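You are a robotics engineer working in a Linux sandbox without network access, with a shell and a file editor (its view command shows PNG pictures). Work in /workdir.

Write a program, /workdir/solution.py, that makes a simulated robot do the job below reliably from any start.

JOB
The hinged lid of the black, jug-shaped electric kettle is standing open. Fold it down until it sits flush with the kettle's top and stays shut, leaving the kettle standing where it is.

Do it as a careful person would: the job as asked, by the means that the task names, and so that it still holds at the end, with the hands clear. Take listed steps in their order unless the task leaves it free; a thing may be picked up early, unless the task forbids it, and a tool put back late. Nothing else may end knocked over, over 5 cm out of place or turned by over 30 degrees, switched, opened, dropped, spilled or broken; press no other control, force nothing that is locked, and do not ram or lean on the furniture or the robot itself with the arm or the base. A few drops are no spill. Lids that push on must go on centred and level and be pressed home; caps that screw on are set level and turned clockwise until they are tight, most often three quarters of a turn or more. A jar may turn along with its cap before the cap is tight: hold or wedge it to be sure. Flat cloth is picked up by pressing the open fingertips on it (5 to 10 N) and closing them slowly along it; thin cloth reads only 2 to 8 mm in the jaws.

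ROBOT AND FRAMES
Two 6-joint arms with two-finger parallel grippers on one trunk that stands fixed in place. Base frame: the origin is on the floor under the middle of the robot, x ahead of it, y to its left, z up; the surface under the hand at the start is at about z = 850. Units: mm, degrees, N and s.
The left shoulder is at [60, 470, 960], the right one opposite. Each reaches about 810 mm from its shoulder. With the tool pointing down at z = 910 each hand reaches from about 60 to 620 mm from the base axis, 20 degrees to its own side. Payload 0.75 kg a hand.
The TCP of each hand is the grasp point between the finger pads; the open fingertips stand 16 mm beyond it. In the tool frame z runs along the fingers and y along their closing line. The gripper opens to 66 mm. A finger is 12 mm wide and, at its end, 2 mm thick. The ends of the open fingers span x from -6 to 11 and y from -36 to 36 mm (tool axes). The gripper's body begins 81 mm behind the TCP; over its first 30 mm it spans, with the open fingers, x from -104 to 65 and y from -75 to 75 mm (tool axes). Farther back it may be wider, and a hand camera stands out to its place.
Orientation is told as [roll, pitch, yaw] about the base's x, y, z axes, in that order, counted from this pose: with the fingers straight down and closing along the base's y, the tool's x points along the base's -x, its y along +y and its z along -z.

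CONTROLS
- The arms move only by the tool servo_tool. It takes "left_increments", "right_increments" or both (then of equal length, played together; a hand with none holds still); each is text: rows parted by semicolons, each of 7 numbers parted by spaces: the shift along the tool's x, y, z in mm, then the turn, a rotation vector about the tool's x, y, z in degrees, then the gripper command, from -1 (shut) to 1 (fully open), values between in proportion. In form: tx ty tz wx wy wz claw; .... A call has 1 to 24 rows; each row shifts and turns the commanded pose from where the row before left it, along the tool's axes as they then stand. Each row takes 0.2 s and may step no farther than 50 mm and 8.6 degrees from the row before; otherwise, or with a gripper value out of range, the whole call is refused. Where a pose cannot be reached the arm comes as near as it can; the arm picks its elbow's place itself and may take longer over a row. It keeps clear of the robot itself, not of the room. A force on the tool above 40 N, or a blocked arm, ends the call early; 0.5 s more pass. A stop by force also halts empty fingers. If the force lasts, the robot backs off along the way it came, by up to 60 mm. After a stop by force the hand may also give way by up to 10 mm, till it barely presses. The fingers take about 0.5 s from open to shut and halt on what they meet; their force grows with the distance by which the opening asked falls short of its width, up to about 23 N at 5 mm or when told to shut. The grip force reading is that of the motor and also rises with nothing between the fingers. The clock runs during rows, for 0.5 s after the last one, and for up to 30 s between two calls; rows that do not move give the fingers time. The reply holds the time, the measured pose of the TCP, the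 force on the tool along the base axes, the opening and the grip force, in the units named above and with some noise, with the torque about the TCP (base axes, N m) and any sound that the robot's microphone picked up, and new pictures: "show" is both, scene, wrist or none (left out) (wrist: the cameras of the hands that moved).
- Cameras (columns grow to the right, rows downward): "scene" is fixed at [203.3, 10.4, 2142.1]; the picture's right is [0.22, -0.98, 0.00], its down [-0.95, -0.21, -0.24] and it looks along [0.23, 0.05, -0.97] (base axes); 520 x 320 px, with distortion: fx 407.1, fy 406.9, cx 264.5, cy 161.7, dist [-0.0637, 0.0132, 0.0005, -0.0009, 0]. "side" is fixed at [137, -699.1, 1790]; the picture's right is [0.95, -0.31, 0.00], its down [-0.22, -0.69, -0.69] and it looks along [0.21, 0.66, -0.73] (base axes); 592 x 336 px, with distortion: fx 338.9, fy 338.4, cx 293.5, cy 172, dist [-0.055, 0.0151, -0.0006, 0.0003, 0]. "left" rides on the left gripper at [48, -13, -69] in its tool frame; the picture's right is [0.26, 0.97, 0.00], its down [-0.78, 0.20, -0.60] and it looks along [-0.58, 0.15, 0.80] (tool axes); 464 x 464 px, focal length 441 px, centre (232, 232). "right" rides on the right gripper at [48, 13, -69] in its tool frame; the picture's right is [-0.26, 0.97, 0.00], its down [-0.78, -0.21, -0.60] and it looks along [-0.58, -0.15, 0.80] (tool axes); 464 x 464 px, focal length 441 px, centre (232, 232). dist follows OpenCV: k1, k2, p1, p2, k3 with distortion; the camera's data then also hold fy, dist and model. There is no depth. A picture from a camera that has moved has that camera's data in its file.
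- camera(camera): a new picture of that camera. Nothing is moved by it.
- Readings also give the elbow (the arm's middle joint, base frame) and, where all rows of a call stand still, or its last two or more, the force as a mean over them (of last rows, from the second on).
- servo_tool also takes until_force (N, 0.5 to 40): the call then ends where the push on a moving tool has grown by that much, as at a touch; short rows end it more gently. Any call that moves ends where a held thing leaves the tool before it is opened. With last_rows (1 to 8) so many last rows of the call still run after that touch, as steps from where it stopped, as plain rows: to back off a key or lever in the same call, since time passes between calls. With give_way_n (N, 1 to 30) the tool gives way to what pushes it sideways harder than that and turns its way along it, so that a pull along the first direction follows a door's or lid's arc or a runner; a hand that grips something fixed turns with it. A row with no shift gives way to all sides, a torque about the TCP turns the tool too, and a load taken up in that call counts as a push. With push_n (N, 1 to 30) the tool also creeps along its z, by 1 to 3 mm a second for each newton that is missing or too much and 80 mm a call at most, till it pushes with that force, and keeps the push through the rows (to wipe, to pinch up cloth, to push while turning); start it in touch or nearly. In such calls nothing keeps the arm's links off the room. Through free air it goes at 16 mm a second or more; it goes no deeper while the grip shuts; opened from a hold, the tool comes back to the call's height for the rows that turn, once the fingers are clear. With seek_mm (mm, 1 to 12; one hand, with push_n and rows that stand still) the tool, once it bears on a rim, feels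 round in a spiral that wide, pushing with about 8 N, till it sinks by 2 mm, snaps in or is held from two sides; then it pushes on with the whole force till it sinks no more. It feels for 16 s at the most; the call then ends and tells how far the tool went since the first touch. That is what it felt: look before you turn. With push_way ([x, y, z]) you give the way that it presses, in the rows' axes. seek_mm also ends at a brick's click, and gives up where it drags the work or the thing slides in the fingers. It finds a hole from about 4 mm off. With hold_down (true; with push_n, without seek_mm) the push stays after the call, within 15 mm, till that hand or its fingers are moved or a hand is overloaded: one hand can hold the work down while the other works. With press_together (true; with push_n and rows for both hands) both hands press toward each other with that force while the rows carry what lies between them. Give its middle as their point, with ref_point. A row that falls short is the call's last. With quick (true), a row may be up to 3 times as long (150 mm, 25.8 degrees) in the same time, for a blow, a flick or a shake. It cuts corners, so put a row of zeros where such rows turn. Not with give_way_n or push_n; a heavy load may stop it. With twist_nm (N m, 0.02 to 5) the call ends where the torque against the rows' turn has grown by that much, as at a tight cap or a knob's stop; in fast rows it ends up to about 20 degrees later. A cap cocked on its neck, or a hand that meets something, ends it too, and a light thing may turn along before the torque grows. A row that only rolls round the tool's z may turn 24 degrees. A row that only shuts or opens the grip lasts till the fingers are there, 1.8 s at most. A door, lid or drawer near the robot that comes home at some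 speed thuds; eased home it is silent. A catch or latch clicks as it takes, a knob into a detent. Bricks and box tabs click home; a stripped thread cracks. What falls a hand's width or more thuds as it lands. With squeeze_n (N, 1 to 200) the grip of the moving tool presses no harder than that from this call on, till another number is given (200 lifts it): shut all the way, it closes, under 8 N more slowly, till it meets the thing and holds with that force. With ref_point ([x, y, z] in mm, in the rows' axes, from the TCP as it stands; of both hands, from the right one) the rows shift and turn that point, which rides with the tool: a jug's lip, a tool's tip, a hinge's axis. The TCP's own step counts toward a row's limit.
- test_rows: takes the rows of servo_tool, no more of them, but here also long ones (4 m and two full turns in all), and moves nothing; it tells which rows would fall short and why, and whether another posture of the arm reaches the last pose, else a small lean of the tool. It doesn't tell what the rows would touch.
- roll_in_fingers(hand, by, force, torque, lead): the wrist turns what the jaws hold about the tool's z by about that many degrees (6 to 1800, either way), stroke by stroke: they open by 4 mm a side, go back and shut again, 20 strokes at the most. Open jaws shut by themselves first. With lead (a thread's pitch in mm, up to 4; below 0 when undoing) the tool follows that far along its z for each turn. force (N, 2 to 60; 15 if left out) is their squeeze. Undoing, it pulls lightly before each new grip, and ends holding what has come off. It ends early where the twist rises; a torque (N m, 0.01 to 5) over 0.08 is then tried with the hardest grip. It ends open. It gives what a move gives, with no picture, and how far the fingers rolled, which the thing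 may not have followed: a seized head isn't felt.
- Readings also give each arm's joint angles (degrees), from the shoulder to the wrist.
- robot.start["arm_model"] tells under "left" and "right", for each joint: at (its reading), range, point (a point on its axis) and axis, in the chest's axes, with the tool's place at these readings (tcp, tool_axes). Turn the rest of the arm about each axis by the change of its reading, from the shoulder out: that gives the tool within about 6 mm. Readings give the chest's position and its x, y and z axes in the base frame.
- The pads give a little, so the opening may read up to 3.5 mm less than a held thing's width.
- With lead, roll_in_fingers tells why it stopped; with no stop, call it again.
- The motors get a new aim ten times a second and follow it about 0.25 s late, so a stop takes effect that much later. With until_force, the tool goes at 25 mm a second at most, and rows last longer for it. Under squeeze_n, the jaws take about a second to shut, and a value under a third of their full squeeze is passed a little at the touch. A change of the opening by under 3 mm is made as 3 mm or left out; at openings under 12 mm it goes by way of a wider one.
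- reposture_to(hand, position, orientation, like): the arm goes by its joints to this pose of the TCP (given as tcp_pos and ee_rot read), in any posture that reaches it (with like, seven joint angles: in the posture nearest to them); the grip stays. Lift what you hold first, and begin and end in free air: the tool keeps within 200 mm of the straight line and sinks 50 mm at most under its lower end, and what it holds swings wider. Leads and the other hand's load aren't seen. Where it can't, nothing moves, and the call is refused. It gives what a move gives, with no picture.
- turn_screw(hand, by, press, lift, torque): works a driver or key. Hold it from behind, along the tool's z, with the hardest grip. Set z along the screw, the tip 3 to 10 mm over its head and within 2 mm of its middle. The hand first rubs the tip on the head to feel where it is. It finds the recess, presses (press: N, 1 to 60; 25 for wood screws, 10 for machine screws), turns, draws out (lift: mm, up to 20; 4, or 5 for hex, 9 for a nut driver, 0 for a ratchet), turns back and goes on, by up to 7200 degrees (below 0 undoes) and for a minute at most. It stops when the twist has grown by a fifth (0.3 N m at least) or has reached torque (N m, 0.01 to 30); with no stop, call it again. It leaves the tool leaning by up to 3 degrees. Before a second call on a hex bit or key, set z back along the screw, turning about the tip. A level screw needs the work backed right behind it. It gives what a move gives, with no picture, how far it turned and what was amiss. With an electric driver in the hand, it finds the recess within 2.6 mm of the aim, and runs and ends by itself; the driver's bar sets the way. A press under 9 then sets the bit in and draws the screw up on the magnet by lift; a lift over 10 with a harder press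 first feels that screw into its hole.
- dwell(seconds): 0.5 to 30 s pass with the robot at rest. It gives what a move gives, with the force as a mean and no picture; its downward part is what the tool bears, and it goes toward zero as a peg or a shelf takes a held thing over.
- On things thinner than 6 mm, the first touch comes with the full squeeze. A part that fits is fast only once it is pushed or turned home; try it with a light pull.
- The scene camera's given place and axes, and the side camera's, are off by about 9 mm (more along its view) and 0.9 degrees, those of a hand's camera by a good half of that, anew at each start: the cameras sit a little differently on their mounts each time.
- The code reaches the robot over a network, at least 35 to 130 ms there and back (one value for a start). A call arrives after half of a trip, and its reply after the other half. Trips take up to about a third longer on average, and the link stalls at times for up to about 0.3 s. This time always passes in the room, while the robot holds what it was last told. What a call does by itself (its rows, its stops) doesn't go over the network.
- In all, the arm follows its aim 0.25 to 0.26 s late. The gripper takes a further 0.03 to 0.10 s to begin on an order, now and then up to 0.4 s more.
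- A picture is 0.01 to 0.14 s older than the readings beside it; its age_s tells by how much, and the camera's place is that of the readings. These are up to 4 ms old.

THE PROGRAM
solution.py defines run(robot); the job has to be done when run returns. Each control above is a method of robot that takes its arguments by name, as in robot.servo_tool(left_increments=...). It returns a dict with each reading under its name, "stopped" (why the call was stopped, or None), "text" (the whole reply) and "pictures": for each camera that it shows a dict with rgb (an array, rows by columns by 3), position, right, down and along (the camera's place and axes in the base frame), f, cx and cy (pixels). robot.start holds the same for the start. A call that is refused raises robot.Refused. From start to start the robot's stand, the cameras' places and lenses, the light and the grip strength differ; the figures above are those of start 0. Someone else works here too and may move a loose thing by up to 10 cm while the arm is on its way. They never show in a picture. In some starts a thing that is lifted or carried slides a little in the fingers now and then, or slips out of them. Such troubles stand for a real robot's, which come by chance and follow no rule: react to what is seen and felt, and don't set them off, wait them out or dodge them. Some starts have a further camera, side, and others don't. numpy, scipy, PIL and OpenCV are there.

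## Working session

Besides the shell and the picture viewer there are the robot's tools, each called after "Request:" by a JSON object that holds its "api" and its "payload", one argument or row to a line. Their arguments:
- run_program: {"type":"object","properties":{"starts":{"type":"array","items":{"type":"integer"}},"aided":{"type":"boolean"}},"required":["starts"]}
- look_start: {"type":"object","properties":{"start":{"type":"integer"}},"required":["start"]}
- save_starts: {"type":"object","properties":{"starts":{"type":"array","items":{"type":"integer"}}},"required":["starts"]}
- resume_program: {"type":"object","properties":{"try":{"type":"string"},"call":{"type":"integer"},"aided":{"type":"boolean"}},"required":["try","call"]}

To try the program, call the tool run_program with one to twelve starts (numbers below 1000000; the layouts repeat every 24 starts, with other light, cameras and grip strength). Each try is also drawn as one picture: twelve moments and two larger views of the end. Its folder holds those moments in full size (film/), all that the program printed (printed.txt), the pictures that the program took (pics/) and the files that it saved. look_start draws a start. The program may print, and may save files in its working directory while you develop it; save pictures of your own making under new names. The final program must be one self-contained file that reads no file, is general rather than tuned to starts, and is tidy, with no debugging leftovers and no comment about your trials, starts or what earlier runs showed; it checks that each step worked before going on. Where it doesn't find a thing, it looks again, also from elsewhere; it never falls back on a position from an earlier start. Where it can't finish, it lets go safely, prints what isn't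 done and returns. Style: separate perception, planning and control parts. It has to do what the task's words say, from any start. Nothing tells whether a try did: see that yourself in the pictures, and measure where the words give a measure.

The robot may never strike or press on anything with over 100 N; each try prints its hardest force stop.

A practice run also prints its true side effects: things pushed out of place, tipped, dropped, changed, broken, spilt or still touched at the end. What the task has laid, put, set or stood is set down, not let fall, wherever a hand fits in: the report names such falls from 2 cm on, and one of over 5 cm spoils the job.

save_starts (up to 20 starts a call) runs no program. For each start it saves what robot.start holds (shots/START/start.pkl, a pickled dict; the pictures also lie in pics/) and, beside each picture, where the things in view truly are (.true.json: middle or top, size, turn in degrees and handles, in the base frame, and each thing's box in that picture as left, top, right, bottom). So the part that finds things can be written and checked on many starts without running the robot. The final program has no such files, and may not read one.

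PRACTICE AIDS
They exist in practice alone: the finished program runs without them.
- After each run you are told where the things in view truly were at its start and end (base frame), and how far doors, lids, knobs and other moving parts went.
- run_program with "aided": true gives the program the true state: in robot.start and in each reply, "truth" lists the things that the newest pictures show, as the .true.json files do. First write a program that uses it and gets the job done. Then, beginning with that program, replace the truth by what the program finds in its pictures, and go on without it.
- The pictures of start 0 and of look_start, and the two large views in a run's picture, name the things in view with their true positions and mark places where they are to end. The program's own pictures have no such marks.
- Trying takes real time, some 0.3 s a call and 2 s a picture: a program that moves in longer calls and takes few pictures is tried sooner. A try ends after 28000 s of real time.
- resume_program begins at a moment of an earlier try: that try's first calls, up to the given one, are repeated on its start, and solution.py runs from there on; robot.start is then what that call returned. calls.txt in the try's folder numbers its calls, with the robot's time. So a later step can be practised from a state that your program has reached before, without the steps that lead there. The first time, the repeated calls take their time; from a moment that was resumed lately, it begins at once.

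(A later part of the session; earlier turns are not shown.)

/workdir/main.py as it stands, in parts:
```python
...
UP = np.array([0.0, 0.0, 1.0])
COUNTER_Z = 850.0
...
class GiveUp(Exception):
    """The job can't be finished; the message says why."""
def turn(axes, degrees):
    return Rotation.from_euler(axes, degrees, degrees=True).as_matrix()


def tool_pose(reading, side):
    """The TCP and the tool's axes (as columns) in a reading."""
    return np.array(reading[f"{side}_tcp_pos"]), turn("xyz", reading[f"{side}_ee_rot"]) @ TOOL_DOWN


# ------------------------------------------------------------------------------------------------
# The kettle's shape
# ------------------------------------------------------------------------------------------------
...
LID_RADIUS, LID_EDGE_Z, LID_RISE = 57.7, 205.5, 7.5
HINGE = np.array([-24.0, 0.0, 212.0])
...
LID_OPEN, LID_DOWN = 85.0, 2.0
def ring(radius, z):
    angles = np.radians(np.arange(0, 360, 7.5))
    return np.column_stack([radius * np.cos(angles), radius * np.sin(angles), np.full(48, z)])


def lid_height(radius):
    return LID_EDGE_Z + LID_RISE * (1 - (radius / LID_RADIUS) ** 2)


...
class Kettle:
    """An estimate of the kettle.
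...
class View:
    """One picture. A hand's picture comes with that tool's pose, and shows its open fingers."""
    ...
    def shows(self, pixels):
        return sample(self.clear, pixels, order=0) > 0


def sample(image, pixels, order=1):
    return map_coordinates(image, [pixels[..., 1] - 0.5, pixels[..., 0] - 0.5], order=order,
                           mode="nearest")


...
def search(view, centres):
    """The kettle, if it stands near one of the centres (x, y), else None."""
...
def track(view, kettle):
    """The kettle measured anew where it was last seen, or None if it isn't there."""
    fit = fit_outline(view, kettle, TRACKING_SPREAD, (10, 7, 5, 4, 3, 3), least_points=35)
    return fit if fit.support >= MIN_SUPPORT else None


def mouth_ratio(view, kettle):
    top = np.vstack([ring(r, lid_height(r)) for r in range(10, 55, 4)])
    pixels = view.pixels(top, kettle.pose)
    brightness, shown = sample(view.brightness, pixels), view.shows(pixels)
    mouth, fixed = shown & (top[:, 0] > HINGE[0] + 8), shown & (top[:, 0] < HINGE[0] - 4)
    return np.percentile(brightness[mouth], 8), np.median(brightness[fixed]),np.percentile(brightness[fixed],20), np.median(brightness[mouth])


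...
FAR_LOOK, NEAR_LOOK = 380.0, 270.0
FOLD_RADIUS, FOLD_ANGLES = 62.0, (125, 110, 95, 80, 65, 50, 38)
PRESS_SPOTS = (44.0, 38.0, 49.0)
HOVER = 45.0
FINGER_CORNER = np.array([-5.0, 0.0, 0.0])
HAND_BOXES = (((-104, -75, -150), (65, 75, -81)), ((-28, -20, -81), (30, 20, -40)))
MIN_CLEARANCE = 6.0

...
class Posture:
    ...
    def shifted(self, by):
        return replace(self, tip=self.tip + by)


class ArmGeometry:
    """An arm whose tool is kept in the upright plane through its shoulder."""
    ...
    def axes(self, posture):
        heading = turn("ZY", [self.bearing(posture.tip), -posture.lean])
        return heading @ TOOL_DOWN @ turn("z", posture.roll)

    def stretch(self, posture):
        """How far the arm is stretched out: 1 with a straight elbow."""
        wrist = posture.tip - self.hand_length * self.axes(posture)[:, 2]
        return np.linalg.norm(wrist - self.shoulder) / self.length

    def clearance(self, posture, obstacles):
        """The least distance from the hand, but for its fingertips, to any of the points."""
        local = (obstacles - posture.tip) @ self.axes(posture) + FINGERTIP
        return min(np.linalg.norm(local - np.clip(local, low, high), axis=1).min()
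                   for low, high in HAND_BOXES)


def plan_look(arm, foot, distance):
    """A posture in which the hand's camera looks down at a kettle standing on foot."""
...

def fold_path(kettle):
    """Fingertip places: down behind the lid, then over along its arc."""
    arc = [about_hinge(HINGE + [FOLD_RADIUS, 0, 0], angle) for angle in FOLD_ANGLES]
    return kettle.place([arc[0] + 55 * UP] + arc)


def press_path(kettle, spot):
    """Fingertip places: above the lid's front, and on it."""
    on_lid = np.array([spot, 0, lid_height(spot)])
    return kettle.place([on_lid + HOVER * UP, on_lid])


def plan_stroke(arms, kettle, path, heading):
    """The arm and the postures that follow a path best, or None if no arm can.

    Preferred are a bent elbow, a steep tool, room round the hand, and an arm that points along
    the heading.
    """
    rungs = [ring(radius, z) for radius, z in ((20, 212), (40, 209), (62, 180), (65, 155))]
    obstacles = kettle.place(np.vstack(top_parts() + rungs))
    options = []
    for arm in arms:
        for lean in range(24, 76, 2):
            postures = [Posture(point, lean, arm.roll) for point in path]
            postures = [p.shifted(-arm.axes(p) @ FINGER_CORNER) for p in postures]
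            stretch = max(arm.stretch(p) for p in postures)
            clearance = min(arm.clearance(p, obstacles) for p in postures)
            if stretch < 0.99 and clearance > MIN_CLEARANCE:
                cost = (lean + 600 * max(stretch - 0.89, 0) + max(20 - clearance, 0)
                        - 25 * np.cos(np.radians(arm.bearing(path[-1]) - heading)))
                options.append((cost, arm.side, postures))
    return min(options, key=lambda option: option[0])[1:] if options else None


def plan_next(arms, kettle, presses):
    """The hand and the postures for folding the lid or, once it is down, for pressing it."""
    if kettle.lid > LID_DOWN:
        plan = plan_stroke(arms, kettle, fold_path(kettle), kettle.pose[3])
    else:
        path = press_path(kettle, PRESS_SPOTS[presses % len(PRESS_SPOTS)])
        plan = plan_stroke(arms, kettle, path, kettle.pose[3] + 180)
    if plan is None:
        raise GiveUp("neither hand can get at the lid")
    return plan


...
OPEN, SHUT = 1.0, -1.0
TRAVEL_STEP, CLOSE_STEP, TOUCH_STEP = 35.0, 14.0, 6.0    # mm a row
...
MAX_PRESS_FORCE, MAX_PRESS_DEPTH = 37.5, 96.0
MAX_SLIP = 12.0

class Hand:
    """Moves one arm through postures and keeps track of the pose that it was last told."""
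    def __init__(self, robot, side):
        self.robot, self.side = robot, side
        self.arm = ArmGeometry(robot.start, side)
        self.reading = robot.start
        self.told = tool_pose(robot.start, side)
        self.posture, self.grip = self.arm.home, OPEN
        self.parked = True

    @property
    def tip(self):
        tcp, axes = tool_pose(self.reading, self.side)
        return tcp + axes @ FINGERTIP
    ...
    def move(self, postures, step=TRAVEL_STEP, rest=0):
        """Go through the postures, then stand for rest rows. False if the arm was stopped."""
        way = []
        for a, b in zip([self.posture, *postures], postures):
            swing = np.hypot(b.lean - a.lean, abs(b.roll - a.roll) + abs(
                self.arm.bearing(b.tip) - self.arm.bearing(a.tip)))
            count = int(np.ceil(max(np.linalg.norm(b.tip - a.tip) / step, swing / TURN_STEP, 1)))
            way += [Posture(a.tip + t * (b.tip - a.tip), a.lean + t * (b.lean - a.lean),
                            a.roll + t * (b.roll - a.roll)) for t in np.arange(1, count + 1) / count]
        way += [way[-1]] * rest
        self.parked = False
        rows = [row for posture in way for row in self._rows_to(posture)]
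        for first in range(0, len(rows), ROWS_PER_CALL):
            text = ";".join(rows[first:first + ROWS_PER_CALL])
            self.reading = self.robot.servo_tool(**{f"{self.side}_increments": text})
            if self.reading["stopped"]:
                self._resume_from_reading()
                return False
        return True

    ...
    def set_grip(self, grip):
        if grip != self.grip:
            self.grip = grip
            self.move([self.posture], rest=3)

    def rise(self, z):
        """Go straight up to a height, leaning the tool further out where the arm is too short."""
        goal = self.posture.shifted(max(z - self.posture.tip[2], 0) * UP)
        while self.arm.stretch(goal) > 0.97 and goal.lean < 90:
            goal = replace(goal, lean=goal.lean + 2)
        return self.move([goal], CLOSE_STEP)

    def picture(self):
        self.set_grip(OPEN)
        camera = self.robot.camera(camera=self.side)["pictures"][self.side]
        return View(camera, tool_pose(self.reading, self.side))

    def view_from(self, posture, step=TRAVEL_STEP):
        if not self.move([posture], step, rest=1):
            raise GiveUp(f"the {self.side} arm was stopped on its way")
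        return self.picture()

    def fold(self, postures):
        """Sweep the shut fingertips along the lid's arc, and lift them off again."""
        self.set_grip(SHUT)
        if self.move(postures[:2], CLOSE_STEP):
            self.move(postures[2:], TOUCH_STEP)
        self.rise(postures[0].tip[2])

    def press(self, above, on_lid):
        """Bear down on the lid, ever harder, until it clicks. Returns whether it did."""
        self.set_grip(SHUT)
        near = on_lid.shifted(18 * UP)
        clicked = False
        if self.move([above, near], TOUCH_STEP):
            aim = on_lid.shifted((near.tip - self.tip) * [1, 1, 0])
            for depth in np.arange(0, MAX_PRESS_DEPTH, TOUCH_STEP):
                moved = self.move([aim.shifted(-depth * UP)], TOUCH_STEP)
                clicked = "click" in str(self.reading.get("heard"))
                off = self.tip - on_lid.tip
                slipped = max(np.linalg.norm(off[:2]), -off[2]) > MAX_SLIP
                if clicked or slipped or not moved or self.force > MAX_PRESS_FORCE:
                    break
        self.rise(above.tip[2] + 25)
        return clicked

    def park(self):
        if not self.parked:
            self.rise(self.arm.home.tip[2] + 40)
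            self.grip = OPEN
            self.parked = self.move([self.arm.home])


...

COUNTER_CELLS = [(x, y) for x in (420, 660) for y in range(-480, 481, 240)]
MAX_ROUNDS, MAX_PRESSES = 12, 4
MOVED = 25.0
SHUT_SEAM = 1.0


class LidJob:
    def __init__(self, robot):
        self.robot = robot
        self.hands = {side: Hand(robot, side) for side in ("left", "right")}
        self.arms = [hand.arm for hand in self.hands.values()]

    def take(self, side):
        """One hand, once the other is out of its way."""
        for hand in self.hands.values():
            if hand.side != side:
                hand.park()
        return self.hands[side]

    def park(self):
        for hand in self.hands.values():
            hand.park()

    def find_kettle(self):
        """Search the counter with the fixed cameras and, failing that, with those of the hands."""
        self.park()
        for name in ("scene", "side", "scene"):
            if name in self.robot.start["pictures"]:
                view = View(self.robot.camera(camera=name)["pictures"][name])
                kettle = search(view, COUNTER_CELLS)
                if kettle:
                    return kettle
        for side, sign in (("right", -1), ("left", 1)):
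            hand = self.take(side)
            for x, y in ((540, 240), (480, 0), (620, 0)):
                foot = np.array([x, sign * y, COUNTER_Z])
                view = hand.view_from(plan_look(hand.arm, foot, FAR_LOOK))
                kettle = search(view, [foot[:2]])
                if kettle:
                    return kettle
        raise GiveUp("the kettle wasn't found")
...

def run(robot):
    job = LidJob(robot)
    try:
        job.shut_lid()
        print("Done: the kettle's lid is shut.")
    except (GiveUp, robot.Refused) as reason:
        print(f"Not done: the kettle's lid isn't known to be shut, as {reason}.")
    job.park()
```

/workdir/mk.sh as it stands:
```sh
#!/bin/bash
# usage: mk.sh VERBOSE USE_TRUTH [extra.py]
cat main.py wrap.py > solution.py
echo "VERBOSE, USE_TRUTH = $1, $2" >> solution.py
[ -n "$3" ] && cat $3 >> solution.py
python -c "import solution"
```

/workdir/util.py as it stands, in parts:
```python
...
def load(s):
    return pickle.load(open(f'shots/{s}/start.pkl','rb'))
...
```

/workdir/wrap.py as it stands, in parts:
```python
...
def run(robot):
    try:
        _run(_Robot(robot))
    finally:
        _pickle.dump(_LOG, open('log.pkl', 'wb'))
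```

```bash
cd /workdir && python - <<'E'
s=open('main.py').read()
old=s[s.index('def mouth_ratio('):s.index('# ------------------------------------------------------------------------------------------------\n# Planning')]
s=s.replace(old,'''def with_lid_as_seen(view, kettle):
    """The kettle with its lid open if the jug's black inside shows, else with it down."""
    top = np.vstack([ring(r, lid_height(r)) for r in range(10, 55, 4)])
    pixels = view.pixels(top, kettle.pose)
    brightness, shown = sample(view.brightness, pixels), view.shows(pixels)
    mouth, fixed = shown & (top[:, 0] > HINGE[0] + 8), shown & (top[:, 0] < HINGE[0] - 4)
    if mouth.sum() < 100 or fixed.sum() < 20:
        return kettle
    black = np.percentile(brightness[mouth], 8) < 0.5 * np.median(brightness[fixed])
    return replace(kettle, lid=LID_OPEN if black else LID_DOWN)


def seam_width(view, kettle):
    """The width of the black gap under the lid's front edge, or None if that faces away."""
    toward = (view.camera["position"] - kettle.pose[:3]) @ turn("z", kettle.pose[3])
    angles = np.radians([side * angle for side in (-1, 1) for angle in range(28, 58)])
    outward = np.column_stack([np.cos(angles), np.sin(angles), np.zeros(len(angles))])
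    outward = outward[outward @ toward > 0.85 * np.linalg.norm(toward[:2])]
    radii = np.arange(LID_RADIUS - 8, LID_RADIUS + 8, 0.25)
    pixels = view.pixels(outward[:, None] * radii[:, None] + LID_EDGE_Z * UP, kettle.pose)
    pixels = pixels[view.shows(pixels).all(axis=1)]
    if len(pixels) < 12:
        return None
    profiles = sample(view.brightness, pixels)
    darkness = 1 - profiles / np.maximum(grey_closing(profiles, size=(1, 21)), 1)
    return np.median(4 * uniform_filter1d(darkness, 16, axis=1).max(axis=1))


''')
s=s.replace('''FOLD_RADIUS, FOLD_ANGLES = 62.0, (125, 110, 95, 80, 65, 50, 38)
PRESS_SPOTS = (44.0, 38.0, 49.0)
''','''FOLD_ANGLES = (125, 110, 95, 80, 65, 50, 38)
FOLD_RADII = (62.0, 54.0, 68.0)     # from the hinge, for one attempt after another
PRESS_SPOTS = (45.0, 37.0, 52.0)    # from the lid's middle toward the spout, likewise
''')
s=s.replace('''def fold_path(kettle):''','''def fold_path(kettle, radius):''').replace("HINGE + [FOLD_RADIUS, 0, 0]","HINGE + [radius, 0, 0]")
old=s[s.index('def plan_next('):s.index('# ------------------------------------------------------------------------------------------------\n# Control')]
s=s.replace(old,'''def plan_next(arms, kettle, attempt):
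    """The hand and the postures for folding the lid or, once it is down, for pressing it."""
    if kettle.lid == LID_OPEN:
        path, heading = fold_path(kettle, FOLD_RADII[attempt % 3]), kettle.pose[3]
    else:
        path, heading = press_path(kettle, PRESS_SPOTS[attempt % 3]), kettle.pose[3] + 180
    plan = plan_stroke(arms, kettle, path, heading)
    if plan is None:
        raise GiveUp("neither hand can get at the lid")
    return plan


''')
s=s.replace("MAX_SLIP = 12.0","MAX_SLIP, MAX_SINK = 15.0, 20.0")
s=s.replace('''        self.parked = True

    @property
    def tip''','''        self.parked = True
        self.clicks = 0

    @property
    def tip''')
s=s.replace('''            if self.reading["stopped"]:
''','''            self.clicks += "click" in str(self.reading.get("heard"))
            if self.reading["stopped"]:
''')
old=s[s.index('    def picture(self):'):s.index('    def park(self):\n        if not self.parked')]
s=s.replace(old,'''    def view_from(self, posture, step=TRAVEL_STEP):
        """Go to a posture, by a higher way if the arm is stopped, and take a picture there."""
        if not self.move([posture], step, rest=1):
            self.rise(max(self.posture.tip[2], posture.tip[2]) + 30)
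            if not self.move([posture], CLOSE_STEP, rest=1):
                raise GiveUp(f"the {self.side} arm is stopped on its way")
        self.set_grip(OPEN)
        camera = self.robot.camera(camera=self.side)["pictures"][self.side]
        return View(camera, tool_pose(self.reading, self.side))

    def fold(self, postures):
        """Sweep the shut fingertips along the lid's arc, and lift them off again."""
        self.set_grip(SHUT)
        if self.move(postures[:2], CLOSE_STEP):
            self.move(postures[2:], TOUCH_STEP)
        self.rise(postures[0].tip[2])

    def press(self, postures):
        """Bear down on the lid, ever harder, until it clicks, and lift the fingertips off again."""
        above, on_lid = postures
        near, clicks = on_lid.shifted(18 * UP), self.clicks
        self.set_grip(SHUT)
        if self.move([above, near], TOUCH_STEP):
            aim = on_lid.shifted((near.tip - self.tip) * [1, 1, 0])
            for depth in np.arange(0, MAX_PRESS_DEPTH, TOUCH_STEP):
                moved = self.move([aim.shifted(-depth * UP)], TOUCH_STEP)
                off = self.tip - on_lid.tip
                slipped = np.linalg.norm(off[:2]) > MAX_SLIP or off[2] < -MAX_SINK
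                if self.clicks > clicks or slipped or not moved or self.force > MAX_PRESS_FORCE:
                    break
        self.rise(above.tip[2] + 25)

''')
old=s[s.index('COUNTER_CELLS = '):]
s=s.replace(old,'''COUNTER_CELLS = [(x, y) for x in (420, 660) for y in range(-480, 481, 240)]
MAX_ROUNDS, MAX_ATTEMPTS = 14, 4
MOVED = 25.0


class LidJob:
    def __init__(self, robot):
        self.robot = robot
        self.hands = {side: Hand(robot, side) for side in ("left", "right")}
        self.arms = [hand.arm for hand in self.hands.values()]
        self.attempts = {LID_OPEN: 0, LID_DOWN: 0}
        self.open_seams = {}

    def take(self, side):
        """One hand, once the other is out of its way."""
        for hand in self.hands.values():
            if hand.side != side:
                hand.park()
        return self.hands[side]

    def park(self):
        for hand in self.hands.values():
            hand.park()

    def find_kettle(self):
        """Search the counter with the fixed cameras and, failing that, with those of the hands."""
        self.park()
        for name in ("scene", "side", "scene"):
            if name in self.robot.start["pictures"]:
                view = View(self.robot.camera(camera=name)["pictures"][name])
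                kettle = search(view, COUNTER_CELLS)
                if kettle:
                    return kettle
        for side, sign in (("right", -1), ("left", 1)):
            hand = self.take(side)
            for x, y in ((540, 240), (480, 0), (620, 0)):
                foot = np.array([x, sign * y, COUNTER_Z])
                view = hand.view_from(plan_look(hand.arm, foot, FAR_LOOK))
                kettle = search(view, [foot[:2]])
                if kettle:
                    return kettle
        raise GiveUp("the kettle wasn't found")

    def inspect(self, hand, kettle):
        """Close in on the kettle look by look. Returns it and the last view, or None if it is lost."""
        distance = FAR_LOOK if hand.parked else NEAR_LOOK
        for _ in range(5):
            view = hand.view_from(plan_look(hand.arm, kettle.pose[:3], distance))
            seen = search(view, [kettle.pose[:2]])
            if seen is None and distance == FAR_LOOK:
                break
            if seen and distance == NEAR_LOOK and np.hypot(*(seen.pose - kettle.pose)[:2]) < MOVED:
                return with_lid_as_seen(view, seen), view
            kettle, distance = (seen, NEAR_LOOK) if seen else (kettle, FAR_LOOK)
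        return None

    def is_latched(self, hand, kettle, view):
        """Whether the lid has been pressed home, by the catch's click and by the seam.

        Cameras differ in sharpness, so the seam is compared with what the same one saw before.
        """
        if kettle.lid == LID_OPEN:
            for each in self.hands.values():
                each.clicks = 0
            return False
        clicked = any(each.clicks for each in self.hands.values())
        seam, open_seam = seam_width(view, kettle), self.open_seams.get(hand.side)
        if not self.attempts[LID_DOWN]:
            self.open_seams[hand.side] = None if clicked else seam
            return False
        if seam is None or open_seam is None:
            return clicked
        return seam < open_seam * (0.9 if clicked else 0.7)

    def stroke(self, hand, kettle, first):
        """Take aim from the stroke's first posture, then fold or press unless the kettle has gone."""
        aimed = track(hand.view_from(first, CLOSE_STEP), kettle)
        if aimed is None:
            hand.rise(first.tip[2] + 25)
            return
        _, postures = plan_next([hand.arm], aimed, self.attempts[kettle.lid])
        self.attempts[kettle.lid] += 1
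        if kettle.lid == LID_OPEN:
            hand.fold(postures)
        else:
            hand.press(postures)

    def shut_lid(self):
        kettle, hand = replace(self.find_kettle(), lid=LID_OPEN), None
        for _ in range(MAX_ROUNDS):
            hand = hand or self.take(plan_next(self.arms, kettle, 0)[0])
            sight = self.inspect(hand, kettle)
            if sight is None:
                kettle, hand = replace(self.find_kettle(), lid=kettle.lid), None
                continue
            kettle, view = sight
            if self.is_latched(hand, kettle, view):
                return
            if self.attempts[kettle.lid] == MAX_ATTEMPTS:
                break
            side, postures = plan_next(self.arms, kettle, self.attempts[kettle.lid])
            if side == hand.side:
                self.stroke(hand, kettle, postures[0])
            else:
                hand = self.take(side)
        raise GiveUp("it still stands open" if kettle.lid == LID_OPEN
                     else "it is folded down, but its catch wasn't seen to take")


def run(robot):
    job = LidJob(robot)
    try:
        job.shut_lid()
        print("Done: the kettle's lid is shut.")
    except (GiveUp, robot.Refused) as reason:
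        print(f"Not done: the kettle's lid isn't shut for sure: {reason}.")
    job.park()
''')
open('main.py','w').write(s)
s=open('wrap.py').read()
s=s.replace('''def run(robot):''','''_seam, _lidseen = seam_width, with_lid_as_seen
def seam_width(view, kettle):
    w = _seam(view, kettle); print('  seam', w and round(w, 2)); return w
def with_lid_as_seen(view, kettle):
    k = _lidseen(view, kettle); print('  lid', k.lid); return k
def run(robot):''').replace('''        _pickle.dump''','''        print('max F', max([round(float(np.linalg.norm(r[s + '_wrist_force']))) for r in _LOG for s in ('left', 'right') if s + '_increments' in r['kw']] or [0]))
        _pickle.dump''')
open('wrap.py','w').write(s)
E
cat > t9.py <<'E'
from dbg import *
d=load(0); A=[M.ArmGeometry(d,s) for s in ('left','right')]
for c in ((520,49),(570,-1),(520,-1),(670,-1),(640,70),(640,-70),(570,99),(570,-101),(420,-1),(520,149),(450,120),(450,-70)):
    out=[]
    for lid in (85.,2.):
        k=M.Kettle(np.array([*c,847,90,0,0,0.]),lid)
        try:
            side,P=M.plan_next(A,k,0); a=A[side=='right']; out.append((side,P[0].lean,round(float(max(a.stretch(p) for p in P)),2)))
        except M.GiveUp as e: out.append(None)
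    print(c,out)
E
python t9.py; ./mk.sh 0 0
```

```text
(520, 49) [('right', 74, 0.9), ('left', 44, 0.89)]
(570, -1) [('right', 74, 0.9), ('left', 62, 0.88)]
(520, -1) [('right', 64, 0.89), ('left', 52, 0.89)]
(670, -1) [None, ('left', 74, 0.95)]
(640, 70) [('left', 74, 0.99), ('left', 66, 0.89)]
(640, -70) [('right', 74, 0.91), ('left', 74, 0.98)]
(570, 99) [('left', 72, 0.89), ('left', 46, 0.89)]
(570, -101) [('right', 56, 0.89), ('left', 74, 0.93)]
(420, -1) [('right', 48, 0.88), ('left', 36, 0.89)]
(520, 149) [('left', 56, 0.88), ('left', 32, 0.89)]
(450, 120) [('left', 48, 0.89), ('left', 24, 0.88)]
(450, -70) [('right', 40, 0.89), ('left', 52, 0.89)]
```

```bash
cd /workdir && python - <<'E'
s=open('main.py').read()
old=s[s.index('    def stretch(self, posture):'):s.index('    def clearance(')]
s=s.replace(old,'''    def to_wrist(self, posture):
        return posture.tip - self.hand_length * self.axes(posture)[:, 2] - self.shoulder

    def stretch(self, posture):
        """How far the arm is stretched out: 1 with a straight elbow."""
        return np.linalg.norm(self.to_wrist(posture)) / self.length

    def wrist_bend(self, posture):
        """The angle between forearm and tool; a straight wrist can't follow a path."""
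        wrist = self.to_wrist(posture)
        forearm = np.arctan2(wrist[2], np.hypot(*wrist[:2])) - np.arccos(min(self.stretch(posture), 1))
        return np.degrees(forearm) + 90 - posture.lean

''')
s=s.replace("for lean in range(24, 76, 2):","for lean in range(24, 88, 2):")
s=s.replace('''            if stretch < 0.99 and clearance > MIN_CLEARANCE:''','''            bend = min(arm.wrist_bend(p) for p in postures)
            if stretch < 0.99 and clearance > MIN_CLEARANCE and bend > MIN_WRIST_BEND:''')
s=s.replace("MIN_CLEARANCE = 6.0","MIN_CLEARANCE, MIN_WRIST_BEND = 6.0, 12.0")
open('main.py','w').write(s)
E
sed -i 's/for p in P)),2)))/for p in P)),2),round(min(a.wrist_bend(p) for p in P))))/' t9.py; cat >> t9.py <<'E'
    print('     look',[(round(a.wrist_bend(p)),round(float(a.stretch(p)),2)) for a in A for p in [M.plan_look(a,np.array([*c,847.]),D) for D in (M.FAR_LOOK,M.NEAR_LOOK)]])
for r in RUNS[:3]:
    L=pickle.load(open(f'runs/{r}/log.pkl','rb'))
    print([round(x[s+'_joint angles'][5]) for x in L for s in ('left','right') if s+'_increments' in x['kw']])
E
python t9.py; ./mk.sh 0 0
```

```text
(520, 49) [('right', 70, 0.92, 13), ('left', 44, 0.89, 44)]
     look [(42, 0.82), (24, 0.77), (44, 0.89), (28, 0.85)]
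(570, -1) [('right', 70, 0.91, 14), ('left', 62, 0.88, 19)]
     look [(44, 0.89), (28, 0.86), (43, 0.89), (28, 0.85)]
(520, -1) [('right', 64, 0.89, 21), ('left', 52, 0.89, 33)]
     look [(42, 0.85), (25, 0.81), (42, 0.85), (25, 0.81)]
(670, -1) [None, ('left', 72, 0.96, 14)]
     look [(49, 0.96), (38, 0.96), (49, 0.95), (38, 0.96)]
(640, 70) [None, ('left', 66, 0.89, 14)]
     look [(44, 0.9), (29, 0.87), (49, 0.96), (36, 0.95)]
(640, -70) [('right', 72, 0.92, 12), ('left', 74, 0.98, 15)]
     look [(50, 0.96), (36, 0.95), (44, 0.9), (29, 0.87)]
(570, 99) [('left', 66, 0.92, 15), ('left', 46, 0.89, 41)]
     look [(42, 0.83), (24, 0.77), (50, 0.96), (36, 0.95)]
(570, -101) [('right', 56, 0.89, 33), ('right', 58, 0.89, 26)]
     look [(49, 0.95), (37, 0.95), (42, 0.82), (24, 0.77)]
(420, -1) [('right', 48, 0.88, 43), ('left', 36, 0.89, 54)]
     look [(42, 0.79), (24, 0.73), (42, 0.79), (24, 0.73)]
(520, 149) [('left', 56, 0.88, 28), ('left', 32, 0.89, 59)]
     look [(43, 0.76), (24, 0.69), (49, 0.96), (38, 0.96)]
(450, 120) [('left', 48, 0.89, 39), ('left', 24, 0.88, 68)]
     look [(45, 0.74), (25, 0.65), (44, 0.91), (29, 0.87)]
(450, -70) [('right', 40, 0.89, 55), ('left', 52, 0.89, 33)]
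     look [(42, 0.86), (26, 0.82), (43, 0.76), (24, 0.69)]
[59, 44, 28, 28, 7, 12, 24, 28, 27, 27, 95, 108, 57, 42, 24, 52, 52, 47, 44, 43, 41, 40, 39, 38, 57, 24, 24, 24, 98, 108]
[57, 44, 27, 27, 7, 12, 24, 27, 27, 27, 98, 108, 57, 44, 28, 27, 28, 23, 20, 19, 18, 16, 15, 33, 28, 28, 28, 98, 108]
[59, 42, 25, 25, 21, 25, 38, 25, 25, 25, 95, 108, 59, 42, 25, 41, 42, 37, 34, 32, 31, 30, 28, 27, 26, 47, 25, 25, 25, 96, 108]
```

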